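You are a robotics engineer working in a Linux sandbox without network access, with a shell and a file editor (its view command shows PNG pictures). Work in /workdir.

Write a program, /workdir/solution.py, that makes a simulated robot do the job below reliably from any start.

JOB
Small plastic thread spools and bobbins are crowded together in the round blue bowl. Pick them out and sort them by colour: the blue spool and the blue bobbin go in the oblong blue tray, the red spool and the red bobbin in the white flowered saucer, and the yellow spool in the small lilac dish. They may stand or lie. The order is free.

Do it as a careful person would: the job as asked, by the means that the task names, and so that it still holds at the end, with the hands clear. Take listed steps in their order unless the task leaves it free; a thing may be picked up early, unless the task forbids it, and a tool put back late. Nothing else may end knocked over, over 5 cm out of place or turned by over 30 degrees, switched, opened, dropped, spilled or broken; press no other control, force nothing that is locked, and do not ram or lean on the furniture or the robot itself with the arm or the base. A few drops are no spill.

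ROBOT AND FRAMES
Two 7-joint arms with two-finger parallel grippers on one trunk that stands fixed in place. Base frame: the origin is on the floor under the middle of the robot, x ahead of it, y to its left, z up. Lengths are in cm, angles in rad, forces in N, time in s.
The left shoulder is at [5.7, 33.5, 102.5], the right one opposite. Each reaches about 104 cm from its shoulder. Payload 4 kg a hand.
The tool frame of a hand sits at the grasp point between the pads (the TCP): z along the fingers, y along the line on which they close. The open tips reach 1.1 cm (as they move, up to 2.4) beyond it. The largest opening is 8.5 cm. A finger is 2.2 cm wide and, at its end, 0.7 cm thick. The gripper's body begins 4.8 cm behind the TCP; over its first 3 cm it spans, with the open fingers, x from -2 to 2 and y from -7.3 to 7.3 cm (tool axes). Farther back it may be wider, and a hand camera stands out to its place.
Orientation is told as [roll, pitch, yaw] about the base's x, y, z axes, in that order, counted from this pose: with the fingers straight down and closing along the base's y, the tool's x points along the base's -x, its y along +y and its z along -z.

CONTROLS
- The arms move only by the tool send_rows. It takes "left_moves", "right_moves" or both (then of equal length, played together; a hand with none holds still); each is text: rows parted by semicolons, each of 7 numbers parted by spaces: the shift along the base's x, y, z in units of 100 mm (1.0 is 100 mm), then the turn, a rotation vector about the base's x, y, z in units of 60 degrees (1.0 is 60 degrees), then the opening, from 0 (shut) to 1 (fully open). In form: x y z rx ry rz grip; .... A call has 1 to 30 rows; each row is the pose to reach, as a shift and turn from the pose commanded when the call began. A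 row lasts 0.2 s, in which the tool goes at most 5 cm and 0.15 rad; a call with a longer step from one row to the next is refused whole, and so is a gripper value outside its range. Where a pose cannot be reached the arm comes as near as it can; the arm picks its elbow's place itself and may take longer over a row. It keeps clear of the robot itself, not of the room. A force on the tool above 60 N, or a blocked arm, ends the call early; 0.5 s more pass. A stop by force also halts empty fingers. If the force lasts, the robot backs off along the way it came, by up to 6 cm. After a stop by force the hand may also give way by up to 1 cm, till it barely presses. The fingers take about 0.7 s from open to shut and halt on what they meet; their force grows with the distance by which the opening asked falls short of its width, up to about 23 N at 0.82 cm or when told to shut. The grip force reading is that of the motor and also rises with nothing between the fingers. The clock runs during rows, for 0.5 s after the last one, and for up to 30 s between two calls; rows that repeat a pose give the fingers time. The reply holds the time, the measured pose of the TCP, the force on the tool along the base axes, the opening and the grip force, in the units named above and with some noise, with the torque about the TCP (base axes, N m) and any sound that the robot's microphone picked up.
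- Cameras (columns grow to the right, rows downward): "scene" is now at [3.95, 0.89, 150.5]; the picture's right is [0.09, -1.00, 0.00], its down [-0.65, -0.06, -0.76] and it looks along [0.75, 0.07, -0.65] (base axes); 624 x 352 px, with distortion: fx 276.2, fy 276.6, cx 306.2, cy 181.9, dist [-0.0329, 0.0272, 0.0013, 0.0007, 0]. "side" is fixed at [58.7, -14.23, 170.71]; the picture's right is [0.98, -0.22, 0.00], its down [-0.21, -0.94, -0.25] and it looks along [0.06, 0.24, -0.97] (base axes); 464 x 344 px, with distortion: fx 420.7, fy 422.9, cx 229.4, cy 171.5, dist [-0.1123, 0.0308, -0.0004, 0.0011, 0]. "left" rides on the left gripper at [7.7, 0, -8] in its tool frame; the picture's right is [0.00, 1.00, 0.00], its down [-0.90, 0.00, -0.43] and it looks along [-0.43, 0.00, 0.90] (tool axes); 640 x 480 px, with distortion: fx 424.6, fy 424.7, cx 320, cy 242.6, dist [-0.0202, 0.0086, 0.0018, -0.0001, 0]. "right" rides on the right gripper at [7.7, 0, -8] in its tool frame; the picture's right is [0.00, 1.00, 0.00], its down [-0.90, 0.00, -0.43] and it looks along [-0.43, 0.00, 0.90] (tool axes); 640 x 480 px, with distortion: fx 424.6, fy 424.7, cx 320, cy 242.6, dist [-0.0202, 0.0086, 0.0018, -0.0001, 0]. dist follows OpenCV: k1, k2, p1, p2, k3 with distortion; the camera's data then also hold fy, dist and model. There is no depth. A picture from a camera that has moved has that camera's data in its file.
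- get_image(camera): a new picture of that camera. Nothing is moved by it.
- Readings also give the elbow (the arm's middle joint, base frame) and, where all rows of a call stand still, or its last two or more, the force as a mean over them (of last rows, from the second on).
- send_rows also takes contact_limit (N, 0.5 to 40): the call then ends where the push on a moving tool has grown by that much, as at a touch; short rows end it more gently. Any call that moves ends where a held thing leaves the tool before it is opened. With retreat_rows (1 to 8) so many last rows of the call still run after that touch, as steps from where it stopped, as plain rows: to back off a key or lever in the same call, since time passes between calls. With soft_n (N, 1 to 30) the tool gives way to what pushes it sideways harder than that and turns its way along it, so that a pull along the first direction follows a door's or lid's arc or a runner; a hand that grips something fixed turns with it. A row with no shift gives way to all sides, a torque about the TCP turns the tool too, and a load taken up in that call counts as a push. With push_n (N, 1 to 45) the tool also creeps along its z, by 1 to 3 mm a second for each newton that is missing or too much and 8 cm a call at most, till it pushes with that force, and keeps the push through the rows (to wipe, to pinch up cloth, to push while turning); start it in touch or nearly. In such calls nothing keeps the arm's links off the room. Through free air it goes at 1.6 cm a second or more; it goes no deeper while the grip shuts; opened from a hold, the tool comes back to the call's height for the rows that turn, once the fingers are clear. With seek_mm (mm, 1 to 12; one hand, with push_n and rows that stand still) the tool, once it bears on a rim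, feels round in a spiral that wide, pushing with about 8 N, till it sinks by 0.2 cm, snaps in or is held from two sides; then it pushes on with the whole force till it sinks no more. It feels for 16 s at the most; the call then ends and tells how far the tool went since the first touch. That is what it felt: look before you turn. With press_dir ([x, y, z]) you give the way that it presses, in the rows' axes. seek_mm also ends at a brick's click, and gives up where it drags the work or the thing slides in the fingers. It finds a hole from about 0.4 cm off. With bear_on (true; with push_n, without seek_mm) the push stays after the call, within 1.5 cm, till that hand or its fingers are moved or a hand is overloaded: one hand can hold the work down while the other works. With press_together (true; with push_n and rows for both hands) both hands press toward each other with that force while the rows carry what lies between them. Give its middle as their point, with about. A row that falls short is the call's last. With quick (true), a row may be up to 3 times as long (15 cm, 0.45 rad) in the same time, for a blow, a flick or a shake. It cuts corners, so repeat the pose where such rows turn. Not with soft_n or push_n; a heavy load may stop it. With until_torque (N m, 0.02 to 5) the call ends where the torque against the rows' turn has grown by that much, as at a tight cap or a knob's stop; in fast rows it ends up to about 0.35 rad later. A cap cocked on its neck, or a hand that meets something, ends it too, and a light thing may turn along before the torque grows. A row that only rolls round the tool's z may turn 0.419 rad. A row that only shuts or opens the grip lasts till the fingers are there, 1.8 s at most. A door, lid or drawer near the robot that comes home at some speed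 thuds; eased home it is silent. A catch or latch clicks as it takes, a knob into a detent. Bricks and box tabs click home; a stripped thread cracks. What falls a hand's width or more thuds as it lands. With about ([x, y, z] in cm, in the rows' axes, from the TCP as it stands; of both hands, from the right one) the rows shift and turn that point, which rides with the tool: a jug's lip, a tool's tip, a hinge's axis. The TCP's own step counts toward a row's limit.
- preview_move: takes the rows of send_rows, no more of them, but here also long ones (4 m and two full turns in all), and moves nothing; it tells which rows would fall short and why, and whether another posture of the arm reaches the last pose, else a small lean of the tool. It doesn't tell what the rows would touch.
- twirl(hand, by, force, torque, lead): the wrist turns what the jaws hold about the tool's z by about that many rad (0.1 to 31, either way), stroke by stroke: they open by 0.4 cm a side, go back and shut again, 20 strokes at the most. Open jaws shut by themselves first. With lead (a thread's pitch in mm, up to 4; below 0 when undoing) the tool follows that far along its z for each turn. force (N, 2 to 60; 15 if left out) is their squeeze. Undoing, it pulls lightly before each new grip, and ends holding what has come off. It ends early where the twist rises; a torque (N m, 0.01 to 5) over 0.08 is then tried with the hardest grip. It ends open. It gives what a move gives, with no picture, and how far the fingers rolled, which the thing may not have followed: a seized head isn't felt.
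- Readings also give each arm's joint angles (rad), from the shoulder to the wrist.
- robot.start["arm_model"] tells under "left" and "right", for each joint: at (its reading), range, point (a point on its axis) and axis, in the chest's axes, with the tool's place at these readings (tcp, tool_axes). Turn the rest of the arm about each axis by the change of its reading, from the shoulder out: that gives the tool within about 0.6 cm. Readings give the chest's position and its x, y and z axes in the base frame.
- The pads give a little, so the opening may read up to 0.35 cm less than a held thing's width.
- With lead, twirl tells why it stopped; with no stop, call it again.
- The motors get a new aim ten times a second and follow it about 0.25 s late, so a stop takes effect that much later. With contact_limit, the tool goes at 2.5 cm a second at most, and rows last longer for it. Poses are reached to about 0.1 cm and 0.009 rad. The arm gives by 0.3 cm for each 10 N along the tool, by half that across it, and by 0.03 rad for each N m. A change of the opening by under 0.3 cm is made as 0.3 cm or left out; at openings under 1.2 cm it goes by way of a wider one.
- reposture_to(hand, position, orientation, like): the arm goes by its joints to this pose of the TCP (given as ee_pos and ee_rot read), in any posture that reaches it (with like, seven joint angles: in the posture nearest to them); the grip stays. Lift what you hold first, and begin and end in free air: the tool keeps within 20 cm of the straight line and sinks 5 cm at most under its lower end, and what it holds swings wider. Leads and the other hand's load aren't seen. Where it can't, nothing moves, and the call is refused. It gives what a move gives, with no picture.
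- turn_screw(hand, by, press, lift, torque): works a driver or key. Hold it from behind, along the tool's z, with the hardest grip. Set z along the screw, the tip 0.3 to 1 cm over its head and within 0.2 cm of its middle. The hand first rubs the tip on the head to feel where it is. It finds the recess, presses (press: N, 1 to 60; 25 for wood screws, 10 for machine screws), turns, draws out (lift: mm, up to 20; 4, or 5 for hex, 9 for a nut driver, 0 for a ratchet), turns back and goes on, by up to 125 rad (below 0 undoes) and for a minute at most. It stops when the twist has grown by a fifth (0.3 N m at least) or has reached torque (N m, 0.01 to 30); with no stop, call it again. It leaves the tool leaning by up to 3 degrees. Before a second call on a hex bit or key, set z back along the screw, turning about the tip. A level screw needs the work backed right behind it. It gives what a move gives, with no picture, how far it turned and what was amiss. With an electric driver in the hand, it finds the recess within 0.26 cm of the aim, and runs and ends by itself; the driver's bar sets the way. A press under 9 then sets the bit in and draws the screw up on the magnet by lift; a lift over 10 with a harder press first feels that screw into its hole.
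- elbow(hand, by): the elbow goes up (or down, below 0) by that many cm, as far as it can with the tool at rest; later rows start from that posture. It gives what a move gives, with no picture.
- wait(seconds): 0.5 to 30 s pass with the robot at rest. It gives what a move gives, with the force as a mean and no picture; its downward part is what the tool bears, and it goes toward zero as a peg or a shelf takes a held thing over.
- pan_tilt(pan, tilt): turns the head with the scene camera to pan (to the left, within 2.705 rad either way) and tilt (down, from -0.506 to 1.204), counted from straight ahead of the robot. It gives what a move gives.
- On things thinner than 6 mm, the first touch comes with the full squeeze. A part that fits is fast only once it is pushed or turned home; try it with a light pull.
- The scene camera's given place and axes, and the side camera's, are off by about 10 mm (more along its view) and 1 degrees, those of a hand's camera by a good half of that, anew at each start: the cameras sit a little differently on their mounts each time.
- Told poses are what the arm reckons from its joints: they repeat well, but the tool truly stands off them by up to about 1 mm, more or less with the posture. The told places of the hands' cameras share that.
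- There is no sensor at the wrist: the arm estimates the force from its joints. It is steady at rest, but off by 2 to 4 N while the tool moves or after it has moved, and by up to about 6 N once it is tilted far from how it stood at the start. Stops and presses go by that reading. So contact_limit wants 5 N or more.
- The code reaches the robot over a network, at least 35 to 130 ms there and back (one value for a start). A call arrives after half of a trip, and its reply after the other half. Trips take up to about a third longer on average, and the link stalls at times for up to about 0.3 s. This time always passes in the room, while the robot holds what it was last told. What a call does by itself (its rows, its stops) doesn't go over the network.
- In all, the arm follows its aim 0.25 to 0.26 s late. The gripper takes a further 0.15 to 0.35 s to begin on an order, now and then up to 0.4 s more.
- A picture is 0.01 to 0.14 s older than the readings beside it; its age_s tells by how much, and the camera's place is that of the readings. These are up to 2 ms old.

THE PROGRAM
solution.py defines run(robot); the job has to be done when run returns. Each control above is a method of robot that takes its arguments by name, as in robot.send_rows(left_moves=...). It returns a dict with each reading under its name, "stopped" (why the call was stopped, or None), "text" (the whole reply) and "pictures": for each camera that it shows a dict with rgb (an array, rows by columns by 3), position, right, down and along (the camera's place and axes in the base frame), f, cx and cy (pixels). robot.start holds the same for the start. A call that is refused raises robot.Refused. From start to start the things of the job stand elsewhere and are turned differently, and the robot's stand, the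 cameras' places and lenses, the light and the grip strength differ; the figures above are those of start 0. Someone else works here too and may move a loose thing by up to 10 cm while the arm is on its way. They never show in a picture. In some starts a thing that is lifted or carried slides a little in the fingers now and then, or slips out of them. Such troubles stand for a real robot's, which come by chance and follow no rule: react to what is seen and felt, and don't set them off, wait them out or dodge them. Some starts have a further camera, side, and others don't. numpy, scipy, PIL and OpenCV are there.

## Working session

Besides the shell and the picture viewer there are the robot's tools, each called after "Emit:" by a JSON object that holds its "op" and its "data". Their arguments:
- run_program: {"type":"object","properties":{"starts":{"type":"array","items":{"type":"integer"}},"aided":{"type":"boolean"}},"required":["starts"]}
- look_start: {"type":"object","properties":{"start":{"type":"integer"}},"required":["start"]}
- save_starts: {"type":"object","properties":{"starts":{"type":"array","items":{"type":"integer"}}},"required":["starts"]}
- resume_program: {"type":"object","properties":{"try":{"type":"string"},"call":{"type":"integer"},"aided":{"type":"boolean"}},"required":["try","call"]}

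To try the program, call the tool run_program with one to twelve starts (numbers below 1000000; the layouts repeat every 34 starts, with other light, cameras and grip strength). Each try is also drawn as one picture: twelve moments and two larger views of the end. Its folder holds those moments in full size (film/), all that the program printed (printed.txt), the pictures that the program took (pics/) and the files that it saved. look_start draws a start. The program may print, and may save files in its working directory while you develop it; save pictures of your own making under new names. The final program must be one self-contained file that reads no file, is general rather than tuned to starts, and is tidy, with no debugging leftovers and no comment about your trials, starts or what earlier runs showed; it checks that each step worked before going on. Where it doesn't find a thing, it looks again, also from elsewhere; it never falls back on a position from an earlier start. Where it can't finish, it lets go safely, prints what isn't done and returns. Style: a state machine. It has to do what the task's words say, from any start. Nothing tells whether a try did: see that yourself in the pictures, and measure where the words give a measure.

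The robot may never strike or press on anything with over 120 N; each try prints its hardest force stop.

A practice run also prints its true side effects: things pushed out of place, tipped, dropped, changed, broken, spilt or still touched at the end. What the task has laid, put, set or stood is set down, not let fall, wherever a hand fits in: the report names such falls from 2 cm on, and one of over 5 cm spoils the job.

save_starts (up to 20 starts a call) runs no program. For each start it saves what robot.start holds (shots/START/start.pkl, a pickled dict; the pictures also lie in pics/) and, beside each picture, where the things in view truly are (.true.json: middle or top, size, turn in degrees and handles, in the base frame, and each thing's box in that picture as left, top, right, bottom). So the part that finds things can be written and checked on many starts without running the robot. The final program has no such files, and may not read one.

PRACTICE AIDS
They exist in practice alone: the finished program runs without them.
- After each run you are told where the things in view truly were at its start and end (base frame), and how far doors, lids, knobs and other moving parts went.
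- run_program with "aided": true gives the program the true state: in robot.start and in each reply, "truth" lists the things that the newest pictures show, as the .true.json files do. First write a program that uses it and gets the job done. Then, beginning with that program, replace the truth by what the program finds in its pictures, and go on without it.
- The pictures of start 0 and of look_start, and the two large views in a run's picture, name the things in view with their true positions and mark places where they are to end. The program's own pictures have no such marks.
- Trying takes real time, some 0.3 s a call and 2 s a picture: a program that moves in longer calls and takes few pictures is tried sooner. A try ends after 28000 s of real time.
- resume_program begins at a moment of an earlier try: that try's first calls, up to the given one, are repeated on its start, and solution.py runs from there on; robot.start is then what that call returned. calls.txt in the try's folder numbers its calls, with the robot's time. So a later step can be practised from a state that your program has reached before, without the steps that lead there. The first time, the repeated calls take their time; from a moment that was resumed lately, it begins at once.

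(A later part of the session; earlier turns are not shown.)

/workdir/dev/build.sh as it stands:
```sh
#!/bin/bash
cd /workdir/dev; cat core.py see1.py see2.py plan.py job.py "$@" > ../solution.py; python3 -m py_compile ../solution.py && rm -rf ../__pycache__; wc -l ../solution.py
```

Emit:
{"op": "run_program", "data": {"starts": [125,126,127,128,129,130,131,132,133,134,135]}}

```text
start 125: the program ran to its end; ended at 225 s after 118 calls; force stops 0; side effects: none; picture: runs/023_start125/film.png
truly, at the start (base frame, cm): thread spool middle [74.4, -2.9, 78.1], turned -90.0 degrees; bobbin tray top [79.7, -21.3, 75.2], turned 45.0 degrees; thread spool middle [74.4, 2.5, 78.1], turned -90.0 degrees; pin saucer top [74.1, 19.6, 75.6], turned -74.0 degrees; thread spool middle [76.7, -0.2, 78.1], turned -90.0 degrees; lilac dish top [87.0, -5.2, 75.4], turned -90.0 degrees; wound bobbin middle [71.5, -1.8, 76.0], turned -90.0 degrees; wound bobbin middle [71.5, 1.4, 76.0], turned -90.0 degrees; bobbin tray middle [79.7, -21.3, 75.8], turned 45.0 degrees; flowered saucer middle [74.1, 19.6, 76.4], turned -74.0 degrees
truly, at the end (base frame, cm): thread spool middle [81.1, -23.0, 78.1], turned -143.0 degrees; bobbin tray top [79.7, -21.3, 75.2], turned 45.0 degrees; thread spool middle [73.8, 21.3, 78.4], turned -31.0 degrees; pin saucer top [74.1, 19.6, 75.6], turned -74.0 degrees; thread spool middle [86.8, -5.1, 78.1], turned -71.0 degrees; lilac dish top [87.0, -5.2, 75.4], turned -90.0 degrees; wound bobbin middle [77.5, -19.1, 76.0], turned -162.0 degrees; wound bobbin middle [74.1, 17.6, 76.2], turned -111.0 degrees; flowered saucer middle [74.1, 19.6, 76.4], turned -74.0 degrees
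All five are sorted.

start 126: the program ran to its end; ended at 289 s after 148 calls; force stops 0; side effects: none; picture: runs/023_start126/film.png
truly, at the start (base frame, cm): thread spool middle [69.4, -2.9, 78.1], turned -90.0 degrees; bobbin tray top [78.4, -19.8, 75.2], turned -74.0 degrees; thread spool middle [69.4, 2.5, 78.1], turned -90.0 degrees; pin saucer top [69.5, 22.1, 75.6], turned 150.0 degrees; thread spool middle [71.7, -0.2, 78.1], turned -90.0 degrees; lilac dish top [81.3, -8.1, 75.4], turned 111.0 degrees; wound bobbin middle [66.5, -1.8, 76.0], turned -90.0 degrees; wound bobbin middle [66.5, 1.4, 76.0], turned -90.0 degrees; flowered saucer middle [69.5, 22.1, 76.4], turned 150.0 degrees; button bowl middle [69.0, -0.2, 76.7], turned -90.0 degrees; bobbin tray middle [78.4, -19.8, 75.8], turned -74.0 degrees; thread spool middle [82.5, 9.8, 77.7], turned -90.0 degrees; lilac dish middle [81.3, -8.1, 76.1], turned 111.0 degrees
truly, at the end (base frame, cm): thread spool middle [77.5, -20.1, 78.1], turned -150.0 degrees; bobbin tray top [78.3, -19.6, 75.2], turned -76.0 degrees; thread spool middle [69.4, 23.9, 78.4], turned -30.0 degrees; pin saucer top [69.5, 22.1, 75.6], turned 150.0 degrees; thread spool middle [81.3, -8.2, 78.1], turned -72.0 degrees; lilac dish top [81.3, -8.1, 75.4], turned 111.0 degrees; wound bobbin middle [75.2, -19.5, 76.0], turned -132.0 degrees; wound bobbin middle [69.4, 19.9, 76.2], turned -169.0 degrees; flowered saucer middle [69.5, 22.1, 76.4], turned 150.0 degrees
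All five are sorted.

start 127: the program ran to its end; ended at 231 s after 118 calls; force stops 0; side effects: none; picture: runs/023_start127/film.png
truly, at the start (base frame, cm): thread spool middle [64.4, -2.9, 78.1], turned -90.0 degrees; bobbin tray top [65.8, -26.0, 75.2], turned 21.0 degrees; thread spool middle [64.4, 2.5, 78.1], turned -90.0 degrees; pin saucer top [65.0, 19.9, 75.6], turned -16.0 degrees; thread spool middle [66.7, -0.2, 78.1], turned -90.0 degrees; lilac dish top [77.0, -5.2, 75.4], turned -90.0 degrees; wound bobbin middle [61.5, -1.8, 76.0], turned -90.0 degrees; wound bobbin middle [61.5, 1.4, 76.0], turned -90.0 degrees; bobbin tray middle [65.8, -26.0, 75.8], turned 21.0 degrees; button bowl middle [64.0, -0.2, 76.7], turned -90.0 degrees; flowered saucer middle [65.0, 19.9, 76.4], turned -16.0 degrees; lilac dish middle [77.0, -5.2, 76.1], turned -90.0 degrees
truly, at the end (base frame, cm): thread spool middle [66.6, -27.9, 78.1], turned -154.0 degrees; bobbin tray top [65.8, -26.0, 75.2], turned 21.0 degrees; thread spool middle [65.1, 21.9, 78.4], turned -41.0 degrees; pin saucer top [65.0, 19.9, 75.6], turned -16.0 degrees; thread spool middle [77.0, -5.1, 78.1], turned -68.0 degrees; lilac dish top [77.0, -5.2, 75.4], turned -90.0 degrees; wound bobbin middle [64.9, -23.8, 76.0], turned 175.0 degrees; wound bobbin middle [64.9, 18.0, 76.2], turned -129.0 degrees; bobbin tray middle [65.8, -26.0, 75.8], turned 21.0 degrees; flowered saucer middle [65.0, 19.9, 76.4], turned -16.0 degrees
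All five are sorted.

start 128: the program ran to its end; ended at 233 s after 118 calls; force stops 0; side effects: none; picture: runs/023_start128/film.png
truly, at the start (base frame, cm): thread spool middle [64.4, -2.9, 78.1], turned -90.0 degrees; bobbin tray top [66.4, -20.0, 75.2], turned 44.0 degrees; thread spool middle [64.4, 2.5, 78.1], turned -90.0 degrees; pin saucer top [65.4, 23.7, 75.6], turned 72.0 degrees; thread spool middle [66.7, -0.2, 78.1], turned -90.0 degrees; lilac dish top [76.6, -4.7, 75.4], turned 100.0 degrees; wound bobbin middle [61.5, -1.8, 76.0], turned -90.0 degrees; wound bobbin middle [61.5, 1.4, 76.0], turned -90.0 degrees; bobbin tray middle [66.4, -20.0, 75.8], turned 44.0 degrees; flowered saucer middle [65.4, 23.7, 76.4], turned 72.0 degrees; button bowl middle [64.0, -0.2, 76.7], turned -90.0 degrees; lilac dish middle [76.6, -4.7, 76.1], turned 100.0 degrees
truly, at the end (base frame, cm): thread spool middle [68.0, -21.6, 78.1], turned -149.0 degrees; bobbin tray top [66.4, -20.0, 75.2], turned 44.0 degrees; thread spool middle [65.7, 25.8, 78.4], turned -29.0 degrees; pin saucer top [65.4, 23.7, 75.6], turned 72.0 degrees; thread spool middle [76.7, -4.6, 78.1], turned -68.0 degrees; lilac dish top [76.6, -4.7, 75.4], turned 100.0 degrees; wound bobbin middle [64.8, -18.2, 76.0], turned -164.0 degrees; wound bobbin middle [65.5, 21.9, 76.2], turned -125.0 degrees; flowered saucer middle [65.4, 23.7, 76.4], turned 72.0 degrees; bobbin tray middle [66.4, -20.0, 75.8], turned 44.0 degrees
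All five are sorted.

start 129: the program ran to its end; ended at 242 s after 128 calls; force stops 0; side effects: none; picture: runs/023_start129/film.png
truly, at the start (base frame, cm): thread spool middle [69.4, -7.9, 78.1], turned -90.0 degrees; bobbin tray top [73.3, -27.0, 75.2], turned -70.0 degrees; thread spool middle [69.4, -2.5, 78.1], turned -90.0 degrees; pin saucer top [69.0, 18.7, 75.6], turned 71.0 degrees; thread spool middle [71.7, -5.2, 78.1], turned -90.0 degrees; lilac dish top [81.4, -14.7, 75.4], turned -175.0 degrees; wound bobbin middle [66.5, -6.8, 76.0], turned -90.0 degrees; wound bobbin middle [66.5, -3.6, 76.0], turned -90.0 degrees; bobbin tray middle [73.3, -27.0, 75.8], turned -70.0 degrees; button bowl middle [69.0, -5.2, 76.7], turned -90.0 degrees; flowered saucer middle [69.0, 18.7, 76.4], turned 71.0 degrees; lilac dish middle [81.4, -14.7, 76.1], turned -175.0 degrees
truly, at the end (base frame, cm): thread spool middle [71.3, -27.8, 78.1], turned -153.0 degrees; bobbin tray top [73.3, -27.0, 75.2], turned -70.0 degrees; thread spool middle [68.7, 20.3, 78.4], turned -34.0 degrees; pin saucer top [69.0, 18.7, 75.6], turned 71.0 degrees; thread spool middle [81.5, -14.8, 78.1], turned -76.0 degrees; lilac dish top [81.4, -14.7, 75.4], turned -175.0 degrees; wound bobbin middle [75.3, -26.3, 76.0], turned -92.0 degrees; wound bobbin middle [69.0, 16.7, 76.2], turned -106.0 degrees; bobbin tray middle [73.3, -27.0, 75.8], turned -70.0 degrees; flowered saucer middle [69.0, 18.7, 76.4], turned 71.0 degrees
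All five are sorted.

start 130: the program ran to its end; ended at 217 s after 115 calls; force stops 0; side effects: none; picture: runs/023_start130/film.png
truly, at the start (base frame, cm): thread spool middle [74.4, -2.9, 78.1], turned -90.0 degrees; bobbin tray top [73.7, -14.6, 75.2], turned -89.0 degrees; thread spool middle [74.4, 2.5, 78.1], turned -90.0 degrees; pin saucer top [77.6, 28.0, 75.6], turned 42.0 degrees; thread spool middle [76.7, -0.2, 78.1], turned -90.0 degrees; lilac dish top [87.0, -5.2, 75.4], turned -90.0 degrees; wound bobbin middle [71.5, -1.8, 76.0], turned -90.0 degrees; wound bobbin middle [71.5, 1.4, 76.0], turned -90.0 degrees; flowered saucer middle [77.6, 28.0, 76.4], turned 42.0 degrees; bobbin tray middle [73.7, -14.6, 75.8], turned -89.0 degrees; button bowl middle [74.0, -0.2, 76.7], turned -90.0 degrees; thread spool middle [87.5, 9.8, 77.7], turned -90.0 degrees
truly, at the end (base frame, cm): thread spool middle [71.6, -14.7, 78.1], turned -137.0 degrees; bobbin tray top [73.7, -14.6, 75.2], turned -89.0 degrees; thread spool middle [77.6, 29.8, 78.4], turned -33.0 degrees; pin saucer top [77.6, 28.0, 75.6], turned 42.0 degrees; thread spool middle [87.2, -5.2, 78.1], turned -71.0 degrees; lilac dish top [87.0, -5.2, 75.4], turned -90.0 degrees; wound bobbin middle [75.9, -14.5, 76.0], turned -118.0 degrees; wound bobbin middle [76.2, 26.6, 76.2], turned -11.0 degrees; flowered saucer middle [77.6, 28.0, 76.4], turned 42.0 degrees
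All five are sorted.

start 131: the program ran to its end; ended at 223 s after 115 calls; force stops 0; side effects: none; picture: runs/023_start131/film.png
truly, at the start (base frame, cm): thread spool middle [74.4, 2.1, 78.1], turned -90.0 degrees; bobbin tray top [73.8, -11.0, 75.2], turned 139.0 degrees; thread spool middle [74.4, 7.5, 78.1], turned -90.0 degrees; pin saucer top [73.5, 32.6, 75.6], turned -159.0 degrees; thread spool middle [76.7, 4.8, 78.1], turned -90.0 degrees; lilac dish top [87.0, -0.2, 75.4], turned -90.0 degrees; wound bobbin middle [71.5, 3.2, 76.0], turned -90.0 degrees; wound bobbin middle [71.5, 6.4, 76.0], turned -90.0 degrees; bobbin tray middle [73.8, -11.0, 75.8], turned 139.0 degrees; flowered saucer middle [73.5, 32.6, 76.4], turned -159.0 degrees; button bowl middle [74.0, 4.8, 76.7], turned -90.0 degrees
truly, at the end (base frame, cm): thread spool middle [72.5, -12.9, 78.1], turned -134.0 degrees; bobbin tray top [73.8, -11.0, 75.2], turned 139.0 degrees; thread spool middle [73.6, 34.4, 78.4], turned -16.0 degrees; pin saucer top [73.5, 32.6, 75.6], turned -159.0 degrees; thread spool middle [87.1, -0.3, 78.1], turned -68.0 degrees; lilac dish top [87.0, -0.2, 75.4], turned -90.0 degrees; wound bobbin middle [75.3, -9.4, 76.0], turned -70.0 degrees; wound bobbin middle [73.6, 30.7, 76.2], turned -121.0 degrees; flowered saucer middle [73.5, 32.6, 76.4], turned -159.0 degrees
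All five are sorted.

start 132: the program ran to its end; ended at 237 s after 119 calls; force stops 0; side effects: none; picture: runs/023_start132/film.png
truly, at the start (base frame, cm): thread spool middle [64.4, -2.9, 78.1], turned -90.0 degrees; bobbin tray top [68.0, -19.7, 75.2], turned 75.0 degrees; thread spool middle [64.4, 2.5, 78.1], turned -90.0 degrees; pin saucer top [70.6, 23.5, 75.6], turned -172.0 degrees; thread spool middle [66.7, -0.2, 78.1], turned -90.0 degrees; lilac dish top [75.8, -2.1, 75.4], turned -162.0 degrees; wound bobbin middle [61.5, -1.8, 76.0], turned -90.0 degrees; wound bobbin middle [61.5, 1.4, 76.0], turned -90.0 degrees; bobbin tray middle [68.0, -19.7, 75.8], turned 75.0 degrees; flowered saucer middle [70.6, 23.5, 76.4], turned -172.0 degrees; button bowl middle [64.0, -0.2, 76.7], turned -90.0 degrees; thread spool middle [77.5, 9.8, 77.7], turned -90.0 degrees; lilac dish middle [75.8, -2.1, 76.1], turned -162.0 degrees
truly, at the end (base frame, cm): thread spool middle [70.1, -20.4, 78.1], turned -148.0 degrees; bobbin tray top [68.0, -19.7, 75.2], turned 75.0 degrees; thread spool middle [70.7, 25.3, 78.4], turned -27.0 degrees; pin saucer top [70.6, 23.5, 75.6], turned -172.0 degrees; thread spool middle [75.9, -2.0, 78.1], turned -53.0 degrees; lilac dish top [75.8, -2.1, 75.4], turned -162.0 degrees; wound bobbin middle [65.8, -19.0, 76.0], turned -135.0 degrees; wound bobbin middle [70.6, 21.7, 76.2], turned -124.0 degrees; flowered saucer middle [70.6, 23.5, 76.4], turned -172.0 degrees; bobbin tray middle [68.0, -19.7, 75.8], turned 75.0 degrees
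All five are sorted.

start 133: the program ran to its end; ended at 234 s after 118 calls; force stops 0; side effects: none; picture: runs/023_start133/film.png
truly, at the start (base frame, cm): thread spool middle [69.4, -2.9, 78.1], turned -90.0 degrees; bobbin tray top [68.3, -16.4, 75.2], turned -113.0 degrees; thread spool middle [69.4, 2.5, 78.1], turned -90.0 degrees; pin saucer top [70.0, 25.2, 75.6], turned -44.0 degrees; thread spool middle [71.7, -0.2, 78.1], turned -90.0 degrees; lilac dish top [81.4, -2.2, 75.4], turned 41.0 degrees; wound bobbin middle [66.5, -1.8, 76.0], turned -90.0 degrees; wound bobbin middle [66.5, 1.4, 76.0], turned -90.0 degrees; bobbin tray middle [68.3, -16.4, 75.8], turned -113.0 degrees; flowered saucer middle [70.0, 25.2, 76.4], turned -44.0 degrees; button bowl middle [69.0, -0.2, 76.7], turned -90.0 degrees; thread spool middle [82.5, 9.8, 77.7], turned -90.0 degrees; lilac dish middle [81.4, -2.2, 76.1], turned 41.0 degrees
truly, at the end (base frame, cm): thread spool middle [70.2, -17.3, 78.1], turned -144.0 degrees; bobbin tray top [68.3, -16.4, 75.2], turned -113.0 degrees; thread spool middle [70.2, 27.2, 78.4], turned -28.0 degrees; pin saucer top [70.0, 25.2, 75.6], turned -44.0 degrees; thread spool middle [81.4, -2.2, 78.1], turned -68.0 degrees; lilac dish top [81.4, -2.2, 75.4], turned 41.0 degrees; wound bobbin middle [65.4, -15.2, 76.0], turned -147.0 degrees; wound bobbin middle [70.1, 24.3, 76.2], turned -122.0 degrees; flowered saucer middle [70.0, 25.2, 76.4], turned -44.0 degrees; bobbin tray middle [68.3, -16.4, 75.8], turned -113.0 degrees
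All five are sorted.

start 134: the program ran to its end; ended at 218 s after 116 calls; force stops 0; side effects: none; picture: runs/023_start134/film.png
truly, at the start (base frame, cm): thread spool middle [74.4, -7.9, 78.1], turned -90.0 degrees; bobbin tray top [79.3, -25.1, 75.2], turned 18.0 degrees; thread spool middle [74.4, -2.5, 78.1], turned -90.0 degrees; pin saucer top [77.5, 18.2, 75.6], turned -110.0 degrees; thread spool middle [76.7, -5.2, 78.1], turned -90.0 degrees; lilac dish top [87.0, -10.2, 75.4], turned -90.0 degrees; wound bobbin middle [71.5, -6.8, 76.0], turned -90.0 degrees; wound bobbin middle [71.5, -3.6, 76.0], turned -90.0 degrees; bobbin tray middle [79.3, -25.1, 75.8], turned 18.0 degrees; button bowl middle [74.0, -5.2, 76.7], turned -90.0 degrees
truly, at the end (base frame, cm): thread spool middle [80.1, -27.4, 78.1], turned -147.0 degrees; bobbin tray top [79.3, -25.1, 75.2], turned 18.0 degrees; thread spool middle [77.5, 19.9, 78.4], turned -39.0 degrees; pin saucer top [77.5, 18.2, 75.6], turned -110.0 degrees; thread spool middle [87.1, -10.3, 78.1], turned -74.0 degrees; lilac dish top [87.0, -10.2, 75.4], turned -90.0 degrees; wound bobbin middle [78.6, -23.0, 76.0], turned -151.0 degrees; wound bobbin middle [76.2, 17.0, 76.2], turned -4.0 degrees; bobbin tray middle [79.3, -25.1, 75.8], turned 18.0 degrees
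All five are sorted.

start 135: the program ran to its end; ended at 228 s after 116 calls; force stops 0; side effects: none; picture: runs/023_start135/film.png
truly, at the start (base frame, cm): thread spool middle [69.4, -7.9, 78.1], turned -90.0 degrees; bobbin tray top [74.0, -21.8, 75.2], turned -116.0 degrees; thread spool middle [69.4, -2.5, 78.1], turned -90.0 degrees; pin saucer top [70.3, 20.6, 75.6], turned 138.0 degrees; thread spool middle [71.7, -5.2, 78.1], turned -90.0 degrees; lilac dish top [82.0, -10.2, 75.4], turned -90.0 degrees; wound bobbin middle [66.5, -6.8, 76.0], turned -90.0 degrees; wound bobbin middle [66.5, -3.6, 76.0], turned -90.0 degrees; flowered saucer middle [70.3, 20.6, 76.4], turned 138.0 degrees; button bowl middle [69.0, -5.2, 76.7], turned -90.0 degrees; thread spool middle [82.5, 4.8, 77.7], turned -90.0 degrees; bobbin tray middle [74.0, -21.8, 75.8], turned -116.0 degrees
truly, at the end (base frame, cm): thread spool middle [76.0, -22.8, 78.1], turned -149.0 degrees; bobbin tray top [74.0, -21.8, 75.2], turned -116.0 degrees; thread spool middle [70.4, 22.4, 78.4], turned -31.0 degrees; pin saucer top [70.3, 20.6, 75.6], turned 138.0 degrees; thread spool middle [82.1, -10.2, 78.1], turned -73.0 degrees; lilac dish top [82.0, -10.2, 75.4], turned -90.0 degrees; wound bobbin middle [72.0, -21.0, 76.0], turned -137.0 degrees; wound bobbin middle [70.4, 18.9, 76.2], turned -116.0 degrees; flowered saucer middle [70.3, 20.6, 76.4], turned 138.0 degrees; bobbin tray middle [74.0, -21.8, 75.8], turned -116.0 degrees
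All five are sorted.
```

```bash
cd /workdir; cat > /tmp/allp.py <<'E'
import sys,glob,cv2,numpy as np,os
d=glob.glob(f'/workdir/runs/02[123]_start{sys.argv[1]}')[0]
p=sorted(glob.glob(d+'/pics/*_left.png')+glob.glob(d+'/pics/*_right.png'))
a=int(sys.argv[2]); b=int(sys.argv[3])
print(len(p))
ims=[]
for x in p[a:b]:
    im=cv2.resize(cv2.imread(x),(280,210)); cv2.putText(im,os.path.basename(x)[:-4],(4,16),0,0.5,(255,255,255),2); ims.append(im)
while len(ims)%6: ims.append(np.zeros_like(ims[0]))
cv2.imwrite('/tmp/v/all.png',np.vstack([np.hstack(ims[i:i+6]) for i in range(0,len(ims),6)]))
E
python3 /tmp/allp.py 126 10 60; cat runs/023_start126/calls.txt | awk '{printf "%s:%s:%s ", $1,$2,substr($4,1,4)}'
```

```text
51
1:7.5:repo 2:14.5:repo 3:17.0:send 4:17.1:get_ 5:19.4:send 6:19.6:get_ 7:26.3:send 8:26.4:get_ 9:29.7:send 10:29.9:get_ 11:33.2:send 12:33.4:get_ 13:37.1:send 14:39.6:send 15:39.7:get_ 16:42.0:send 17:42.2:get_ 18:45.9:send 19:46.0:get_ 20:49.4:send 21:49.5:get_ 22:52.8:send 23:53.0:get_ 24:64.6:send 25:64.8:get_ 26:68.4:send 27:68.6:get_ 28:71.2:send 29:72.9:send 30:74.6:send 31:74.7:get_ 32:78.4:send 33:78.6:get_ 34:80.9:send 35:83.2:send 36:84.9:send 37:86.2:send 38:88.0:send 39:88.2:get_ 40:92.2:send 41:95.0:repo 42:98.7:send 43:98.8:get_ 44:102.2:send 45:102.4:get_ 46:104.9:send 47:106.6:send 48:108.3:send 49:108.4:get_ 50:112.3:send 51:112.5:get_ 52:114.5:send 53:116.8:send 54:118.5:send 55:119.8:send 56:121.4:send 57:121.6:get_ 58:124.4:send 59:126.6:repo 60:130.5:send 61:130.7:get_ 62:132.9:send 63:133.1:get_ 64:135.8:send 65:137.5:send 66:139.1:send 67:139.3:get_ 68:142.3:send 69:142.4:get_ 70:144.7:send 71:147.7:send 72:149.3:send 73:150.8:send 74:152.8:send 75:152.9:get_ 76:158.1:send 77:161.8:send 78:161.9:get_ 79:164.8:send 80:165.0:get_ 81:168.6:send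 82:170.4:send 83:172.1:send 84:173.8:send 85:176.5:send 86:176.6:get_ 87:179.1:send 88:179.3:get_ 89:181.7:send 90:181.9:get_ 91:186.3:send 92:186.4:get_ 93:189.6:send 94:189.7:get_ 95:192.0:send 96:192.2:get_ 97:195.7:send 98:197.5:send 99:199.2:send 100:199.3:get_ 101:203.8:send 102:203.9:get_ 103:206.0:send 104:208.4:send 105:210.1:send 106:211.6:send 107:215.1:send 108:215.2:get_ 109:218.5:send 110:223.0:send 111:223.2:get_ 112:225.7:send 113:225.8:get_ 114:229.4:send 115:231.1:send 116:232.8:send 117:232.9:get_ 118:237.2:send 119:237.4:get_ 120:239.2:send 121:241.3:send 122:243.2:send 123:243.3:get_ 124:246.6:send 125:246.8:get_ 126:248.9:send 127:251.1:send 128:253.0:send 129:253.2:get_ 130:256.6:send 131:256.8:get_ 132:259.9:send 133:263.2:send 134:264.9:send 135:266.3:send 136:268.4:send 137:268.5:get_ 138:270.1:send 139:270.3:get_ 140:271.9:send 141:272.1:get_ 142:275.5:send 143:278.4:send 144:278.5:get_ 145:281.4:send 146:285.1:send 147:285.2:get_ 148:288.9:send 
```

View /tmp/v/all.png

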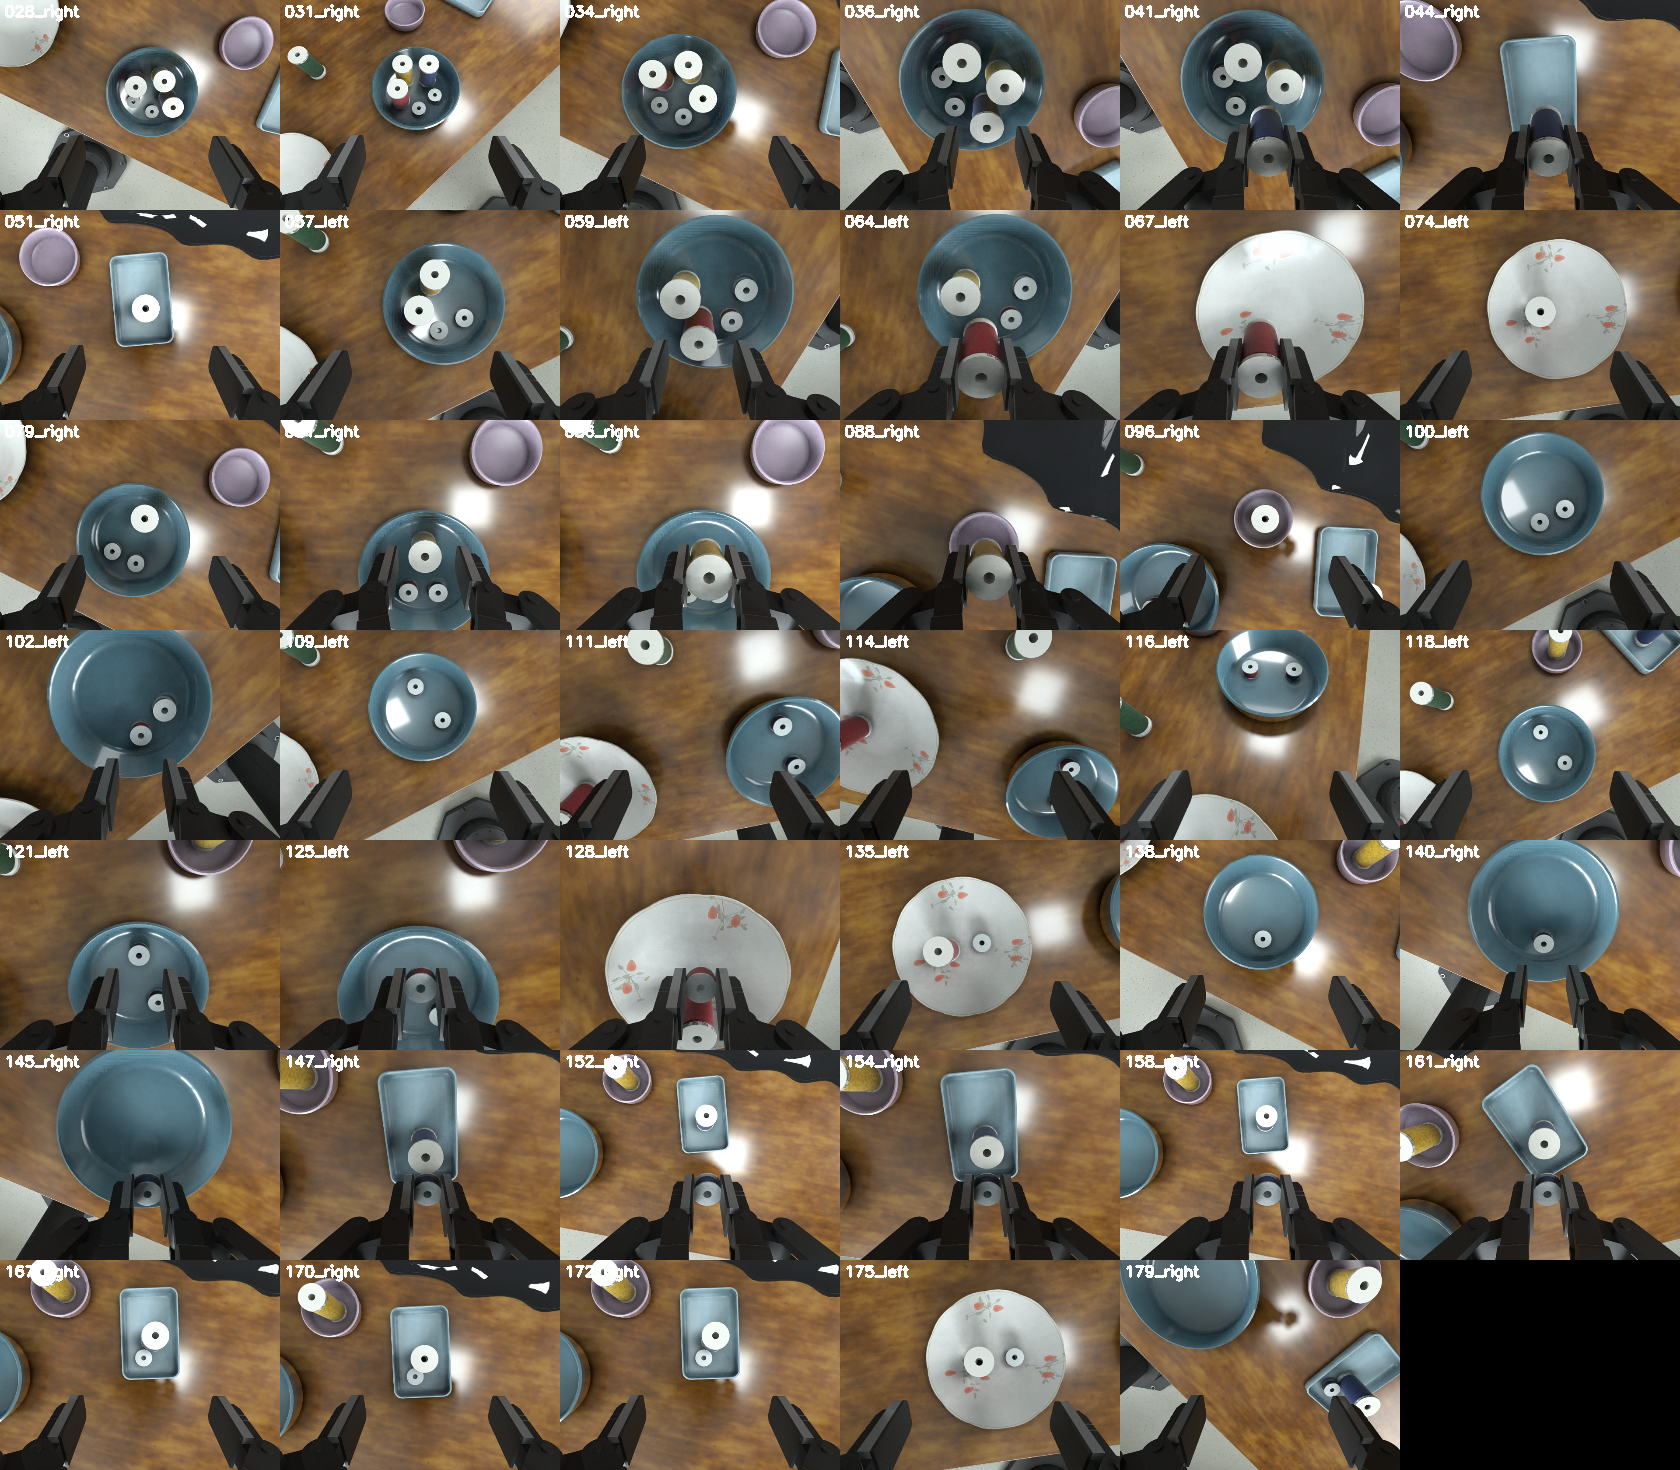

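```bash
cd /workdir; cp solution.py /tmp/solution_34of34.py; cp -r dev /tmp/dev_34of34; cat dev/devlog.py; cat /tmp/tr.sh; cat /tmp/t_tray.py; dev/build.sh devlog.py
```

```text
# ---- development only
import pickle, time, traceback
LOG = []; TRACE = []; STATE = ['']
def run(robot):
    class Proxy:
        def __getattr__(s, n):
            f = getattr(robot, n)
            if n in ('send_rows', 'reposture_to'):
                def g(**k):
                    r = f(**k); h = k.get('hand') or ('left' if 'left_moves' in k else 'right')
                    snd = [l for l in r['text'].split('\n') if not l.startswith(('left', 'right', 'chest', 'head', 'time', 'stopped'))]
                    TRACE.append(f"    {r['time']:.1f} {n[:4]} {h} pos {r[h+'_ee_pos']} open {r[h+'_opening']} F {r[h+'_wrist_force']} q {np.round(r[h+'_joint angles'],1).tolist()} {(r['stopped'] or '')[:150]} {snd or ''}")
                    return r
                return g
            if n == 'get_image':
                def g(**k):
                    r = f(**k); a = S.arms[k['camera']]; p = dict(r['pictures'][k['camera']])
                    P = a.measured_pose()
                    LOG.append(dict(hand=a.name, tag=STATE[0], pic=p, truth=r.get('truth'), pose=dict(at=P.at, bearing=P.bearing, lean=P.lean, roll=P.roll),
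                                    opening=a.read('opening'), time=a.reading['time'], held=S.held and (S.held.kind, S.held.centre, S.held.axis)))
                    TRACE.append(f"    pic {len(LOG)-1}")
                    return r
                return g
            return f
    S = Sorter(Proxy())
    def wrapstate(name):
        f = getattr(S, name)
        def g():
            STATE[0] = name; t = time.process_time(); TRACE.append(f"{name} {S.job and tuple(S.job)} {S.arm and S.arm.name}")
            r = (HOOK and HOOK(S, name)) or f()
            if name in ('survey', 'inspect', 'search', 'approach', 'hover', 'verify', 'check', 'lift', 'carry', 'recover', 'look_again'):
                TRACE.append('      W ' + ' | '.join(f"{x.kind[0]} {x.colour} {x.centre.round(1).tolist()}" + ('' if x.axis[2] == 1 else f" ax{x.axis.round(2).tolist()}") for x in S.world.reels))
                TRACE.append('      V ' + ' | '.join(f"{n} {v.foot.round(2).tolist()} {v.yaw:.0f}" for n, v in S.world.vessels.items()))
            if name == 'hover' and S.grip: TRACE.append(f"      G {S.grip.pose.at.round(2)} b{S.grip.pose.bearing:.0f} l{S.grip.pose.lean:.0f} r{S.grip.pose.roll:.0f} o{S.grip.opening:.1f} c{S.grip.clearance:.2f}")
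            if name == 'carry' and S.release: TRACE.append(f"      R {S.release.pose.at.round(2)} b{S.release.pose.bearing:.0f} l{S.release.pose.lean:.0f} o{S.release.opening:.1f} c{S.release.clearance:.2f}")
            if S.held: TRACE.append(f"      H {S.held.centre.round(2)} {S.held.axis.round(2)} { {k: round(v) for k, v in S.held.votes.items() if v > 1} }")
            TRACE.append(f"      cpu {time.process_time()-t:.1f}")
            return r
        setattr(S, name, g)
    for n in 'survey choose inspect search approach hover descend grasp lift carry look_again set_down put_back recover verify check'.split(): wrapstate(n)
    try: S.run()
    except Exception: print(traceback.format_exc()[-900:])
    open('trace.txt', 'w').write('\n'.join(TRACE))
    pickle.dump(LOG, open('log.pkl', 'wb'))
    pickle.dump(({h: a.lens.__dict__ for h, a in S.arms.items()}, S.world.table), open('cal.pkl', 'wb'))
HOOK = None
#!/bin/bash
# brief trace: tr.sh run from to
grep -v -e cpu $1/trace.txt | sed -e 's/ q \[[^]]*\]//' -e "s/the force on the tool changed by as much as was asked.*/CONTACT/" -e "s/[(),']//g" | awk '{ if ($1=="W"||$1=="V") { if (last[$1]==$0) next; last[$1]=$0 } print }' | cut -c1-${4:-190} | sed -n "${2:-1},${3:-1000}p"
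exec(open('/workdir/dev/data.py').read())
rng=np.random.default_rng(0); R=[]
for n in range(60):
    z=75.; b=np.array([rng.choice([64,69,74]),rng.choice([-5.2,-.2,4.8]),z]); W=World(z)
    W.vessels['bowl']=Vessel('bowl',b); W.vessels['dish']=Vessel('dish',b+(13,-5,0))
    T=W.vessels['tray']=Vessel('tray',b+(rng.uniform(0,9),rng.uniform(-26,-15),0),rng.uniform(0,180))
    sp=[Reel('spool',b+(x,y,3.15),UP) for x,y in ((.4,-2.7),(.4,2.7),(2.7,0))]; bb=[Reel('bobbin',b+(-2.5,y,1.0),UP) for y in (-1.6,1.6)]
    W.reels=sp+bb; P=Planner(W,np.array([5.7,-33.5,102.5])); row=[]
    for r,more in ((sp[0],True),(bb[0],False)):
        g=P.grasp(r,T); W.reels.remove(r); h=r.in_hand(g.pose); h=replace(h,centre=h.centre*(1,0,1))
        st=g.pose.shifted(4*UP); rel=P.release(h,T,st,g.pose.at,more); out=h.out_of_hand(rel.pose)
        row+=[np.linalg.norm((out.centre-T.foot)[:2]),rel.clearance,P.carry_height(st,rel.pose,h)-rel.pose.at[2]]
        W.reels=[out,bb[0]]
    R.append(row)
print('spool: off-centre, clearance, height | bobbin: same'); print(np.percentile(R,[0,10,50,90,100],axis=0))
1518 ../solution.py
```

Emit:
{"op": "run_program", "data": {"starts": [126]}}

```text
start 126: the program ran to its end; ended at 266 s after 134 calls; force stops 0; side effects: none; picture: runs/024_start126/film.png
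truly, at the start (base frame, cm): thread spool middle [69.4, -2.9, 78.1], turned -90.0 degrees; bobbin tray top [78.4, -19.8, 75.2], turned -74.0 degrees; thread spool middle [69.4, 2.5, 78.1], turned -90.0 degrees; pin saucer top [69.5, 22.1, 75.6], turned 150.0 degrees; thread spool middle [71.7, -0.2, 78.1], turned -90.0 degrees; lilac dish top [81.3, -8.1, 75.4], turned 111.0 degrees; wound bobbin middle [66.5, -1.8, 76.0], turned -90.0 degrees; wound bobbin middle [66.5, 1.4, 76.0], turned -90.0 degrees; flowered saucer middle [69.5, 22.1, 76.4], turned 150.0 degrees; button bowl middle [69.0, -0.2, 76.7], turned -90.0 degrees; bobbin tray middle [78.4, -19.8, 75.8], turned -74.0 degrees; thread spool middle [82.5, 9.8, 77.7], turned -90.0 degrees; lilac dish middle [81.3, -8.1, 76.1], turned 111.0 degrees
truly, at the end (base frame, cm): thread spool middle [77.5, -20.1, 78.1], turned -149.0 degrees; bobbin tray top [78.3, -19.6, 75.2], turned -76.0 degrees; thread spool middle [69.5, 23.9, 78.4], turned -30.0 degrees; pin saucer top [69.5, 22.1, 75.6], turned 150.0 degrees; thread spool middle [81.3, -8.2, 78.1], turned -72.0 degrees; lilac dish top [81.3, -8.1, 75.4], turned 111.0 degrees; wound bobbin middle [75.2, -19.6, 76.0], turned -128.0 degrees; wound bobbin middle [69.4, 20.1, 76.2], turned -127.0 degrees; flowered saucer middle [69.5, 22.1, 76.4], turned 150.0 degrees
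All five are sorted.
```

```bash
cd /workdir; /tmp/tr.sh runs/024_start126 > /tmp/t126.txt; grep -n -E "^(hover|carry|set_down|look_again|lift|verify|check)|   [GRH] " /tmp/t126.txt | head -80; echo; awk '/^hover bobbin blue/{f=1} f' /tmp/t126.txt | cut -c1-200 | head -90
```

```text
33:hover spool blue tray right
37:      G [69.28 -3.06 80.51] b70 l5 r-0 o4.2 c0.82
42:      H [-0.15  0.    2.49] [-0.09 -0.    1.  ] {blue: 40}
43:lift spool blue tray right
48:      H [-0.15  0.    2.49] [-0.09 -0.    1.  ] {blue: 1801}
49:carry spool blue tray right
53:      R [ 77.12 -20.37  80.31] b10 l5 o3.9 c0.80
54:      H [-0.15  0.    2.49] [-0.09 -0.    1.  ] {blue: 4323}
55:set_down spool blue tray right
60:verify spool blue tray right
73:hover spool red saucer left
77:      G [69.33  2.49 80.51] b-70 l5 r0 o4.2 c0.82
82:      H [-0.15 -0.    2.49] [-0.09 -0.    1.  ] {red: 40}
83:lift spool red saucer left
88:      H [-0.15 -0.    2.49] [-0.09 -0.    1.  ] {red: 5630}
89:carry spool red saucer left
93:      R [69.45 23.85 80.71] b-9 l5 o3.9 c1.75
94:      H [-0.15 -0.    2.49] [-0.09 -0.    1.  ] {red: 10280}
95:set_down spool red saucer left
100:verify spool red saucer left
113:hover spool yellow dish right
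117:      G [71.31 -0.3  79.87] b0 l20 r0 o4.2 c0.98
122:      H [-0.38  0.    1.83] [-0.34 -0.    0.94] {yellow: 40}
123:lift spool yellow dish right
128:      H [-0.38  0.    1.83] [-0.34 -0.    0.94] {yellow: 2037}
129:carry spool yellow dish right
132:      R [80.93 -8.35 79.87] b19 l20 o3.4 c0.80
133:      H [-0.38  0.    1.83] [-0.34 -0.    0.94] {yellow: 2037}
134:set_down spool yellow dish right
139:verify spool yellow dish right
150:hover bobbin red saucer left
154:      G [66.6   1.41 77.91] b-50 l0 r0 o2.9 c0.35
159:      H [-0.    0.    2.03] [-0. -0.  1.] {red: 40}
160:lift bobbin red saucer left
164:      H [-0.    0.    2.03] [-0. -0.  1.] {red: 685}
165:carry bobbin red saucer left
168:      R [69.45 20.05 78.11] b-87 l0 o2.7 c0.57
169:      H [-0.    0.    2.03] [-0. -0.  1.] {red: 1455}
170:set_down bobbin red saucer left
175:verify bobbin red saucer left
192:hover bobbin blue tray right
196:      G [66.71 -1.73 77.91] b30 l0 r-0 o2.9 c0.75
201:      H [-0.35 -0.    2.03] [-0. -0.  1.] {blue: 40}
202:lift bobbin blue tray right
206:      H [-0.35 -0.    2.03] [-0. -0.  1.] {blue: 429}
207:carry bobbin blue tray right
212:      R [ 75.28 -20.72  77.86] b10 l8 o3.2 c-0.41
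213:      H [-0.35 -0.    2.03] [-0. -0.  1.] {blue: 525}
214:set_down bobbin blue tray right
216:      H [-0.5  -0.01  3.12] [-0. -0.  1.] {blue: 525}
217:look_again bobbin blue tray right
223:      H [-0.5  -0.01  3.12] [-0. -0.  1.] {blue: 525}
224:carry bobbin blue tray right
229:      R [ 75.32 -20.73  78.96] b10 l8 o3.2 c-0.24
230:      H [-0.5  -0.01  3.12] [-0. -0.  1.] {blue: 525}
231:set_down bobbin blue tray right
233:      H [-0.66 -0.    4.21] [-0. -0.  1.] {blue: 525}
234:look_again bobbin blue tray right
240:      H [-0.66 -0.    4.21] [-0. -0.  1.] {blue: 525}
241:carry bobbin blue tray right
246:      R [ 75.   -19.6   80.06] b-19 l8 o3.2 c0.32
247:      H [-0.66 -0.    4.21] [-0. -0.  1.] {blue: 525}
248:set_down bobbin blue tray right
253:verify bobbin blue tray right
259:check bobbin blue tray right

hover bobbin blue tray right
    201.1 send right pos [66.59 -1.68 84.32] open 2.89 F [-1.5 -0.9 -0.4]  
    pic 32
      V bowl [68.88 -0.33 74.87] 0 | saucer [69.44 21.96 74.87] 0 | dish [81.22 -8.19 74.87] 0 | tray [78.3 -19.89 74.87] 15
      G [66.71 -1.73 77.91] b30 l0 r-0 o2.9 c0.75
descend bobbin blue tray right
    204.9 send right pos [66.59 -1.77 77.82] open 2.89 F [-2.0 -1.1 0.0]  
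grasp bobbin blue tray right
    206.6 send right pos [66.59 -1.76 77.85] open 1.95 F [-1.7 -1.0 0.3]  
      H [-0.35 -0.    2.03] [-0. -0.  1.] {blue: 40}
lift bobbin blue tray right
    208.3 send right pos [66.55 -1.76 81.96] open 1.95 F [-1.6 -0.8 0.4]  
    pic 33
      W s green [82.4 9.6 77.6] | s blue [77.2 -20.4 77.8] | s red [69.4 23.7 78.2] | s yellow [81.2 -8.3 78.0] | b red [69.3 20.0 76.1]
      H [-0.35 -0.    2.03] [-0. -0.  1.] {blue: 429}
carry bobbin blue tray right
    212.7 send right pos [75.14 -20.77 84.11] open 1.95 F [-1.9 -0.9 -1.1]  
    pic 34
      W s green [82.4 9.6 77.6] | s blue [77.1 -20.5 77.8] | s red [69.4 23.7 78.2] | s yellow [81.2 -8.3 78.0] | b red [69.3 20.0 76.1]
      V bowl [68.88 -0.33 74.87] 0 | saucer [69.44 21.96 74.87] 0 | dish [81.22 -8.19 74.87] 0 | tray [78.31 -19.9 74.87] 16
      R [ 75.28 -20.72  77.86] b10 l8 o3.2 c-0.41
      H [-0.35 -0.    2.03] [-0. -0.  1.] {blue: 525}
set_down bobbin blue tray right
    214.7 send right pos [75.23 -20.74 83.23] open 1.95 F [-1.0 -0.8 -0.9] stopped in row 5 right hand: CONTACT
      H [-0.5  -0.01  3.12] [-0. -0.  1.] {blue: 525}
look_again bobbin blue tray right
    216.7 send right pos [69.83 -21.49 85.01] open 1.95 F [-1.1 0.6 -1.3]  
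    218.6 send right pos [69.85 -21.5 92.33] open 1.95 F [-0.9 1.0 -1.7]  
    pic 35
      W s green [82.4 9.6 77.6] | s blue [77.4 -20.4 77.8] | s red [69.4 23.7 78.2] | s yellow [81.3 -8.4 78.0] | b red [69.3 20.0 76.1]
      V bowl [68.88 -0.33 74.87] 0 | saucer [69.44 21.96 74.87] 0 | dish [81.26 -8.19 74.87] 0 | tray [78.35 -19.88 74.87] 15
      H [-0.5  -0.01  3.12] [-0. -0.  1.] {blue: 525}
carry bobbin blue tray right
    221.9 send right pos [75.24 -20.7 84.99] open 1.95 F [-1.0 -1.6 -0.2]  
    pic 36
      W s green [82.4 9.6 77.6] | s blue [77.3 -20.4 77.8] | s red [69.4 23.7 78.2] | s yellow [81.3 -8.4 78.0] | b red [69.3 20.0 76.1]
      V bowl [68.88 -0.33 74.87] 0 | saucer [69.44 21.96 74.87] 0 | dish [81.26 -8.19 74.87] 0 | tray [78.33 -19.88 74.87] 16
      R [ 75.32 -20.73  78.96] b10 l8 o3.2 c-0.24
      H [-0.5  -0.01  3.12] [-0. -0.  1.] {blue: 525}
set_down bobbin blue tray right
    224.3 send right pos [75.28 -20.71 83.23] open 1.95 F [-0.9 0.6 1.7] stopped in row 6 right hand: CONTACT
      H [-0.66 -0.    4.21] [-0. -0.  1.] {blue: 525}
look_again bobbin blue tray right
    226.5 send right pos [69.82 -21.51 86.02] open 1.95 F [1.0 -1.1 0.1]  
    228.4 send right pos [69.89 -21.51 92.38] open 1.95 F [-0.5 1.2 0.4]  
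    pic 37
      W s green [82.4 9.6 77.6] | s blue [77.6 -20.4 77.8] | s red [69.4 23.7 78.2] | s yellow [81.2 -8.4 78.0] | b red [69.3 20.0 76.1]
      V bowl [68.88 -0.33 74.87] 0 | saucer [69.44 21.96 74.87] 0 | dish [81.26 -8.21 74.87] 0 | tray [78.35 -19.89 74.87] 15
      H [-0.66 -0.    4.21] [-0. -0.  1.] {blue: 525}
carry bobbin blue tray right
    231.9 send right pos [74.99 -19.61 85.96] open 1.95 F [-2.0 0.8 -2.4]  
    pic 38
      W s green [82.4 9.6 77.6] | s blue [77.4 -20.4 77.8] | s red [69.4 23.7 78.2] | s yellow [81.2 -8.4 78.0] | b red [69.3 20.0 76.1]
      V bowl [68.88 -0.33 74.87] 0 | saucer [69.44 21.96 74.87] 0 | dish [81.22 -8.19 74.87] 0 | tray [78.31 -19.9 74.87] 16
      R [ 75.   -19.6   80.06] b-19 l8 o3.2 c0.32
      H [-0.66 -0.    4.21] [-0. -0.  1.] {blue: 525}
set_down bobbin blue tray right
    235.2 send right pos [74.98 -19.61 81.03] open 1.95 F [-1.8 -1.3 -1.8]  
    238.6 send right pos [74.98 -19.6 78.64] open 1.95 F [0.4 0.4 -1.3]  
    240.2 send right pos [74.98 -19.6 78.65] open 3.24 F [0.3 0.3 -1.4]  
    241.7 send right pos [74.98 -19.58 84.38] open 3.24 F [-0.7 0.6 -1.4]  
verify bobbin blue tray right
    243.8 send right pos [71.39 -20.28 87.36] open 8.5 F [-0.7 1.2 -0.4]  
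    pic 39
      W s green [82.4 9.6 77.6] | s blue [77.4 -20.2 77.8] | s red [69.4 23.7 78.2] | s yellow [81.3 -8.3 78.0] | b red [69.3 20.0 76.1] | b blue [74.9 -19.6 74.4] ax[0.13 -0.04 -0.99] | b N
      V bowl [68.88 -0.33 74.87] 0 | saucer [69.44 21.96 74.87] 0 | dish [81.26 -8.18 74.87] 0 | tray [78.19 -19.69 74.87] 14
choose bobbin blue tray right
check bobbin blue tray right
    245.6 send right pos [73.83 -20.9 87.35] open 8.5 F [0.2 -1.1 0.1]  
    pic 40
    247.4 send right pos [71.35 -20.32 87.35] open 8.5 F [-0.9 -1.1 0.7]  
    pic 41
    251.6 send right pos [48.05 -41.87 102.99] open 8.5 F [-1.8 -0.4 0.4]  
    254.5 send left pos [65.87 24.27 87.37] open 8.46 F [-1.8 -1.0 -1.9]  
    pic 42
      W s green [82.4 9.6 77.6] | s blue [77.4 -20.2 77.8] | s red [69.4 23.7 78.2] | s yellow [81.3 -8.3 78.0] | b red [69.4 19.9 76.1] | b None [75.1 -19.7 75.7]
      V bowl [68.88 -0.33 74.87] 0 | saucer [69.46 21.94 74.87] 0 | dish [81.27 -8.18 74.87] 0 | tray [78.2 -19.68 74.87] 14
choose bobbin blue tray left
inspect bobbin blue tray left
    257.4 send left pos [47.96 41.97 103.02] open 8.46 F [-0.9 -0.7 -0.9]  
    261.9 send right pos [70.83 -10.08 87.82] open 8.5 F [-1.4 -1.8 -0.4]  
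    pic 43
      W s green [82.4 9.6 77.6] | s blue [77.4 -20.2 77.8] | s red [69.4 23.7 78.2] | s yellow [81.2 -8.3 78.0] | b red [69.4 19.9 76.1] | b blue [75.1 -19.7 75.7]
      V bowl [68.88 -0.33 74.87] 0 | saucer [69.46 21.94 74.87] 0 | dish [81.25 -8.21 74.87] 0 | tray [78.16 -19.77 74.87] 14
choose bobbin blue tray right
    265.8 send right pos [47.94 -41.97 103.01] open 8.5 F [0.4 -1.7 -0.5]  
```

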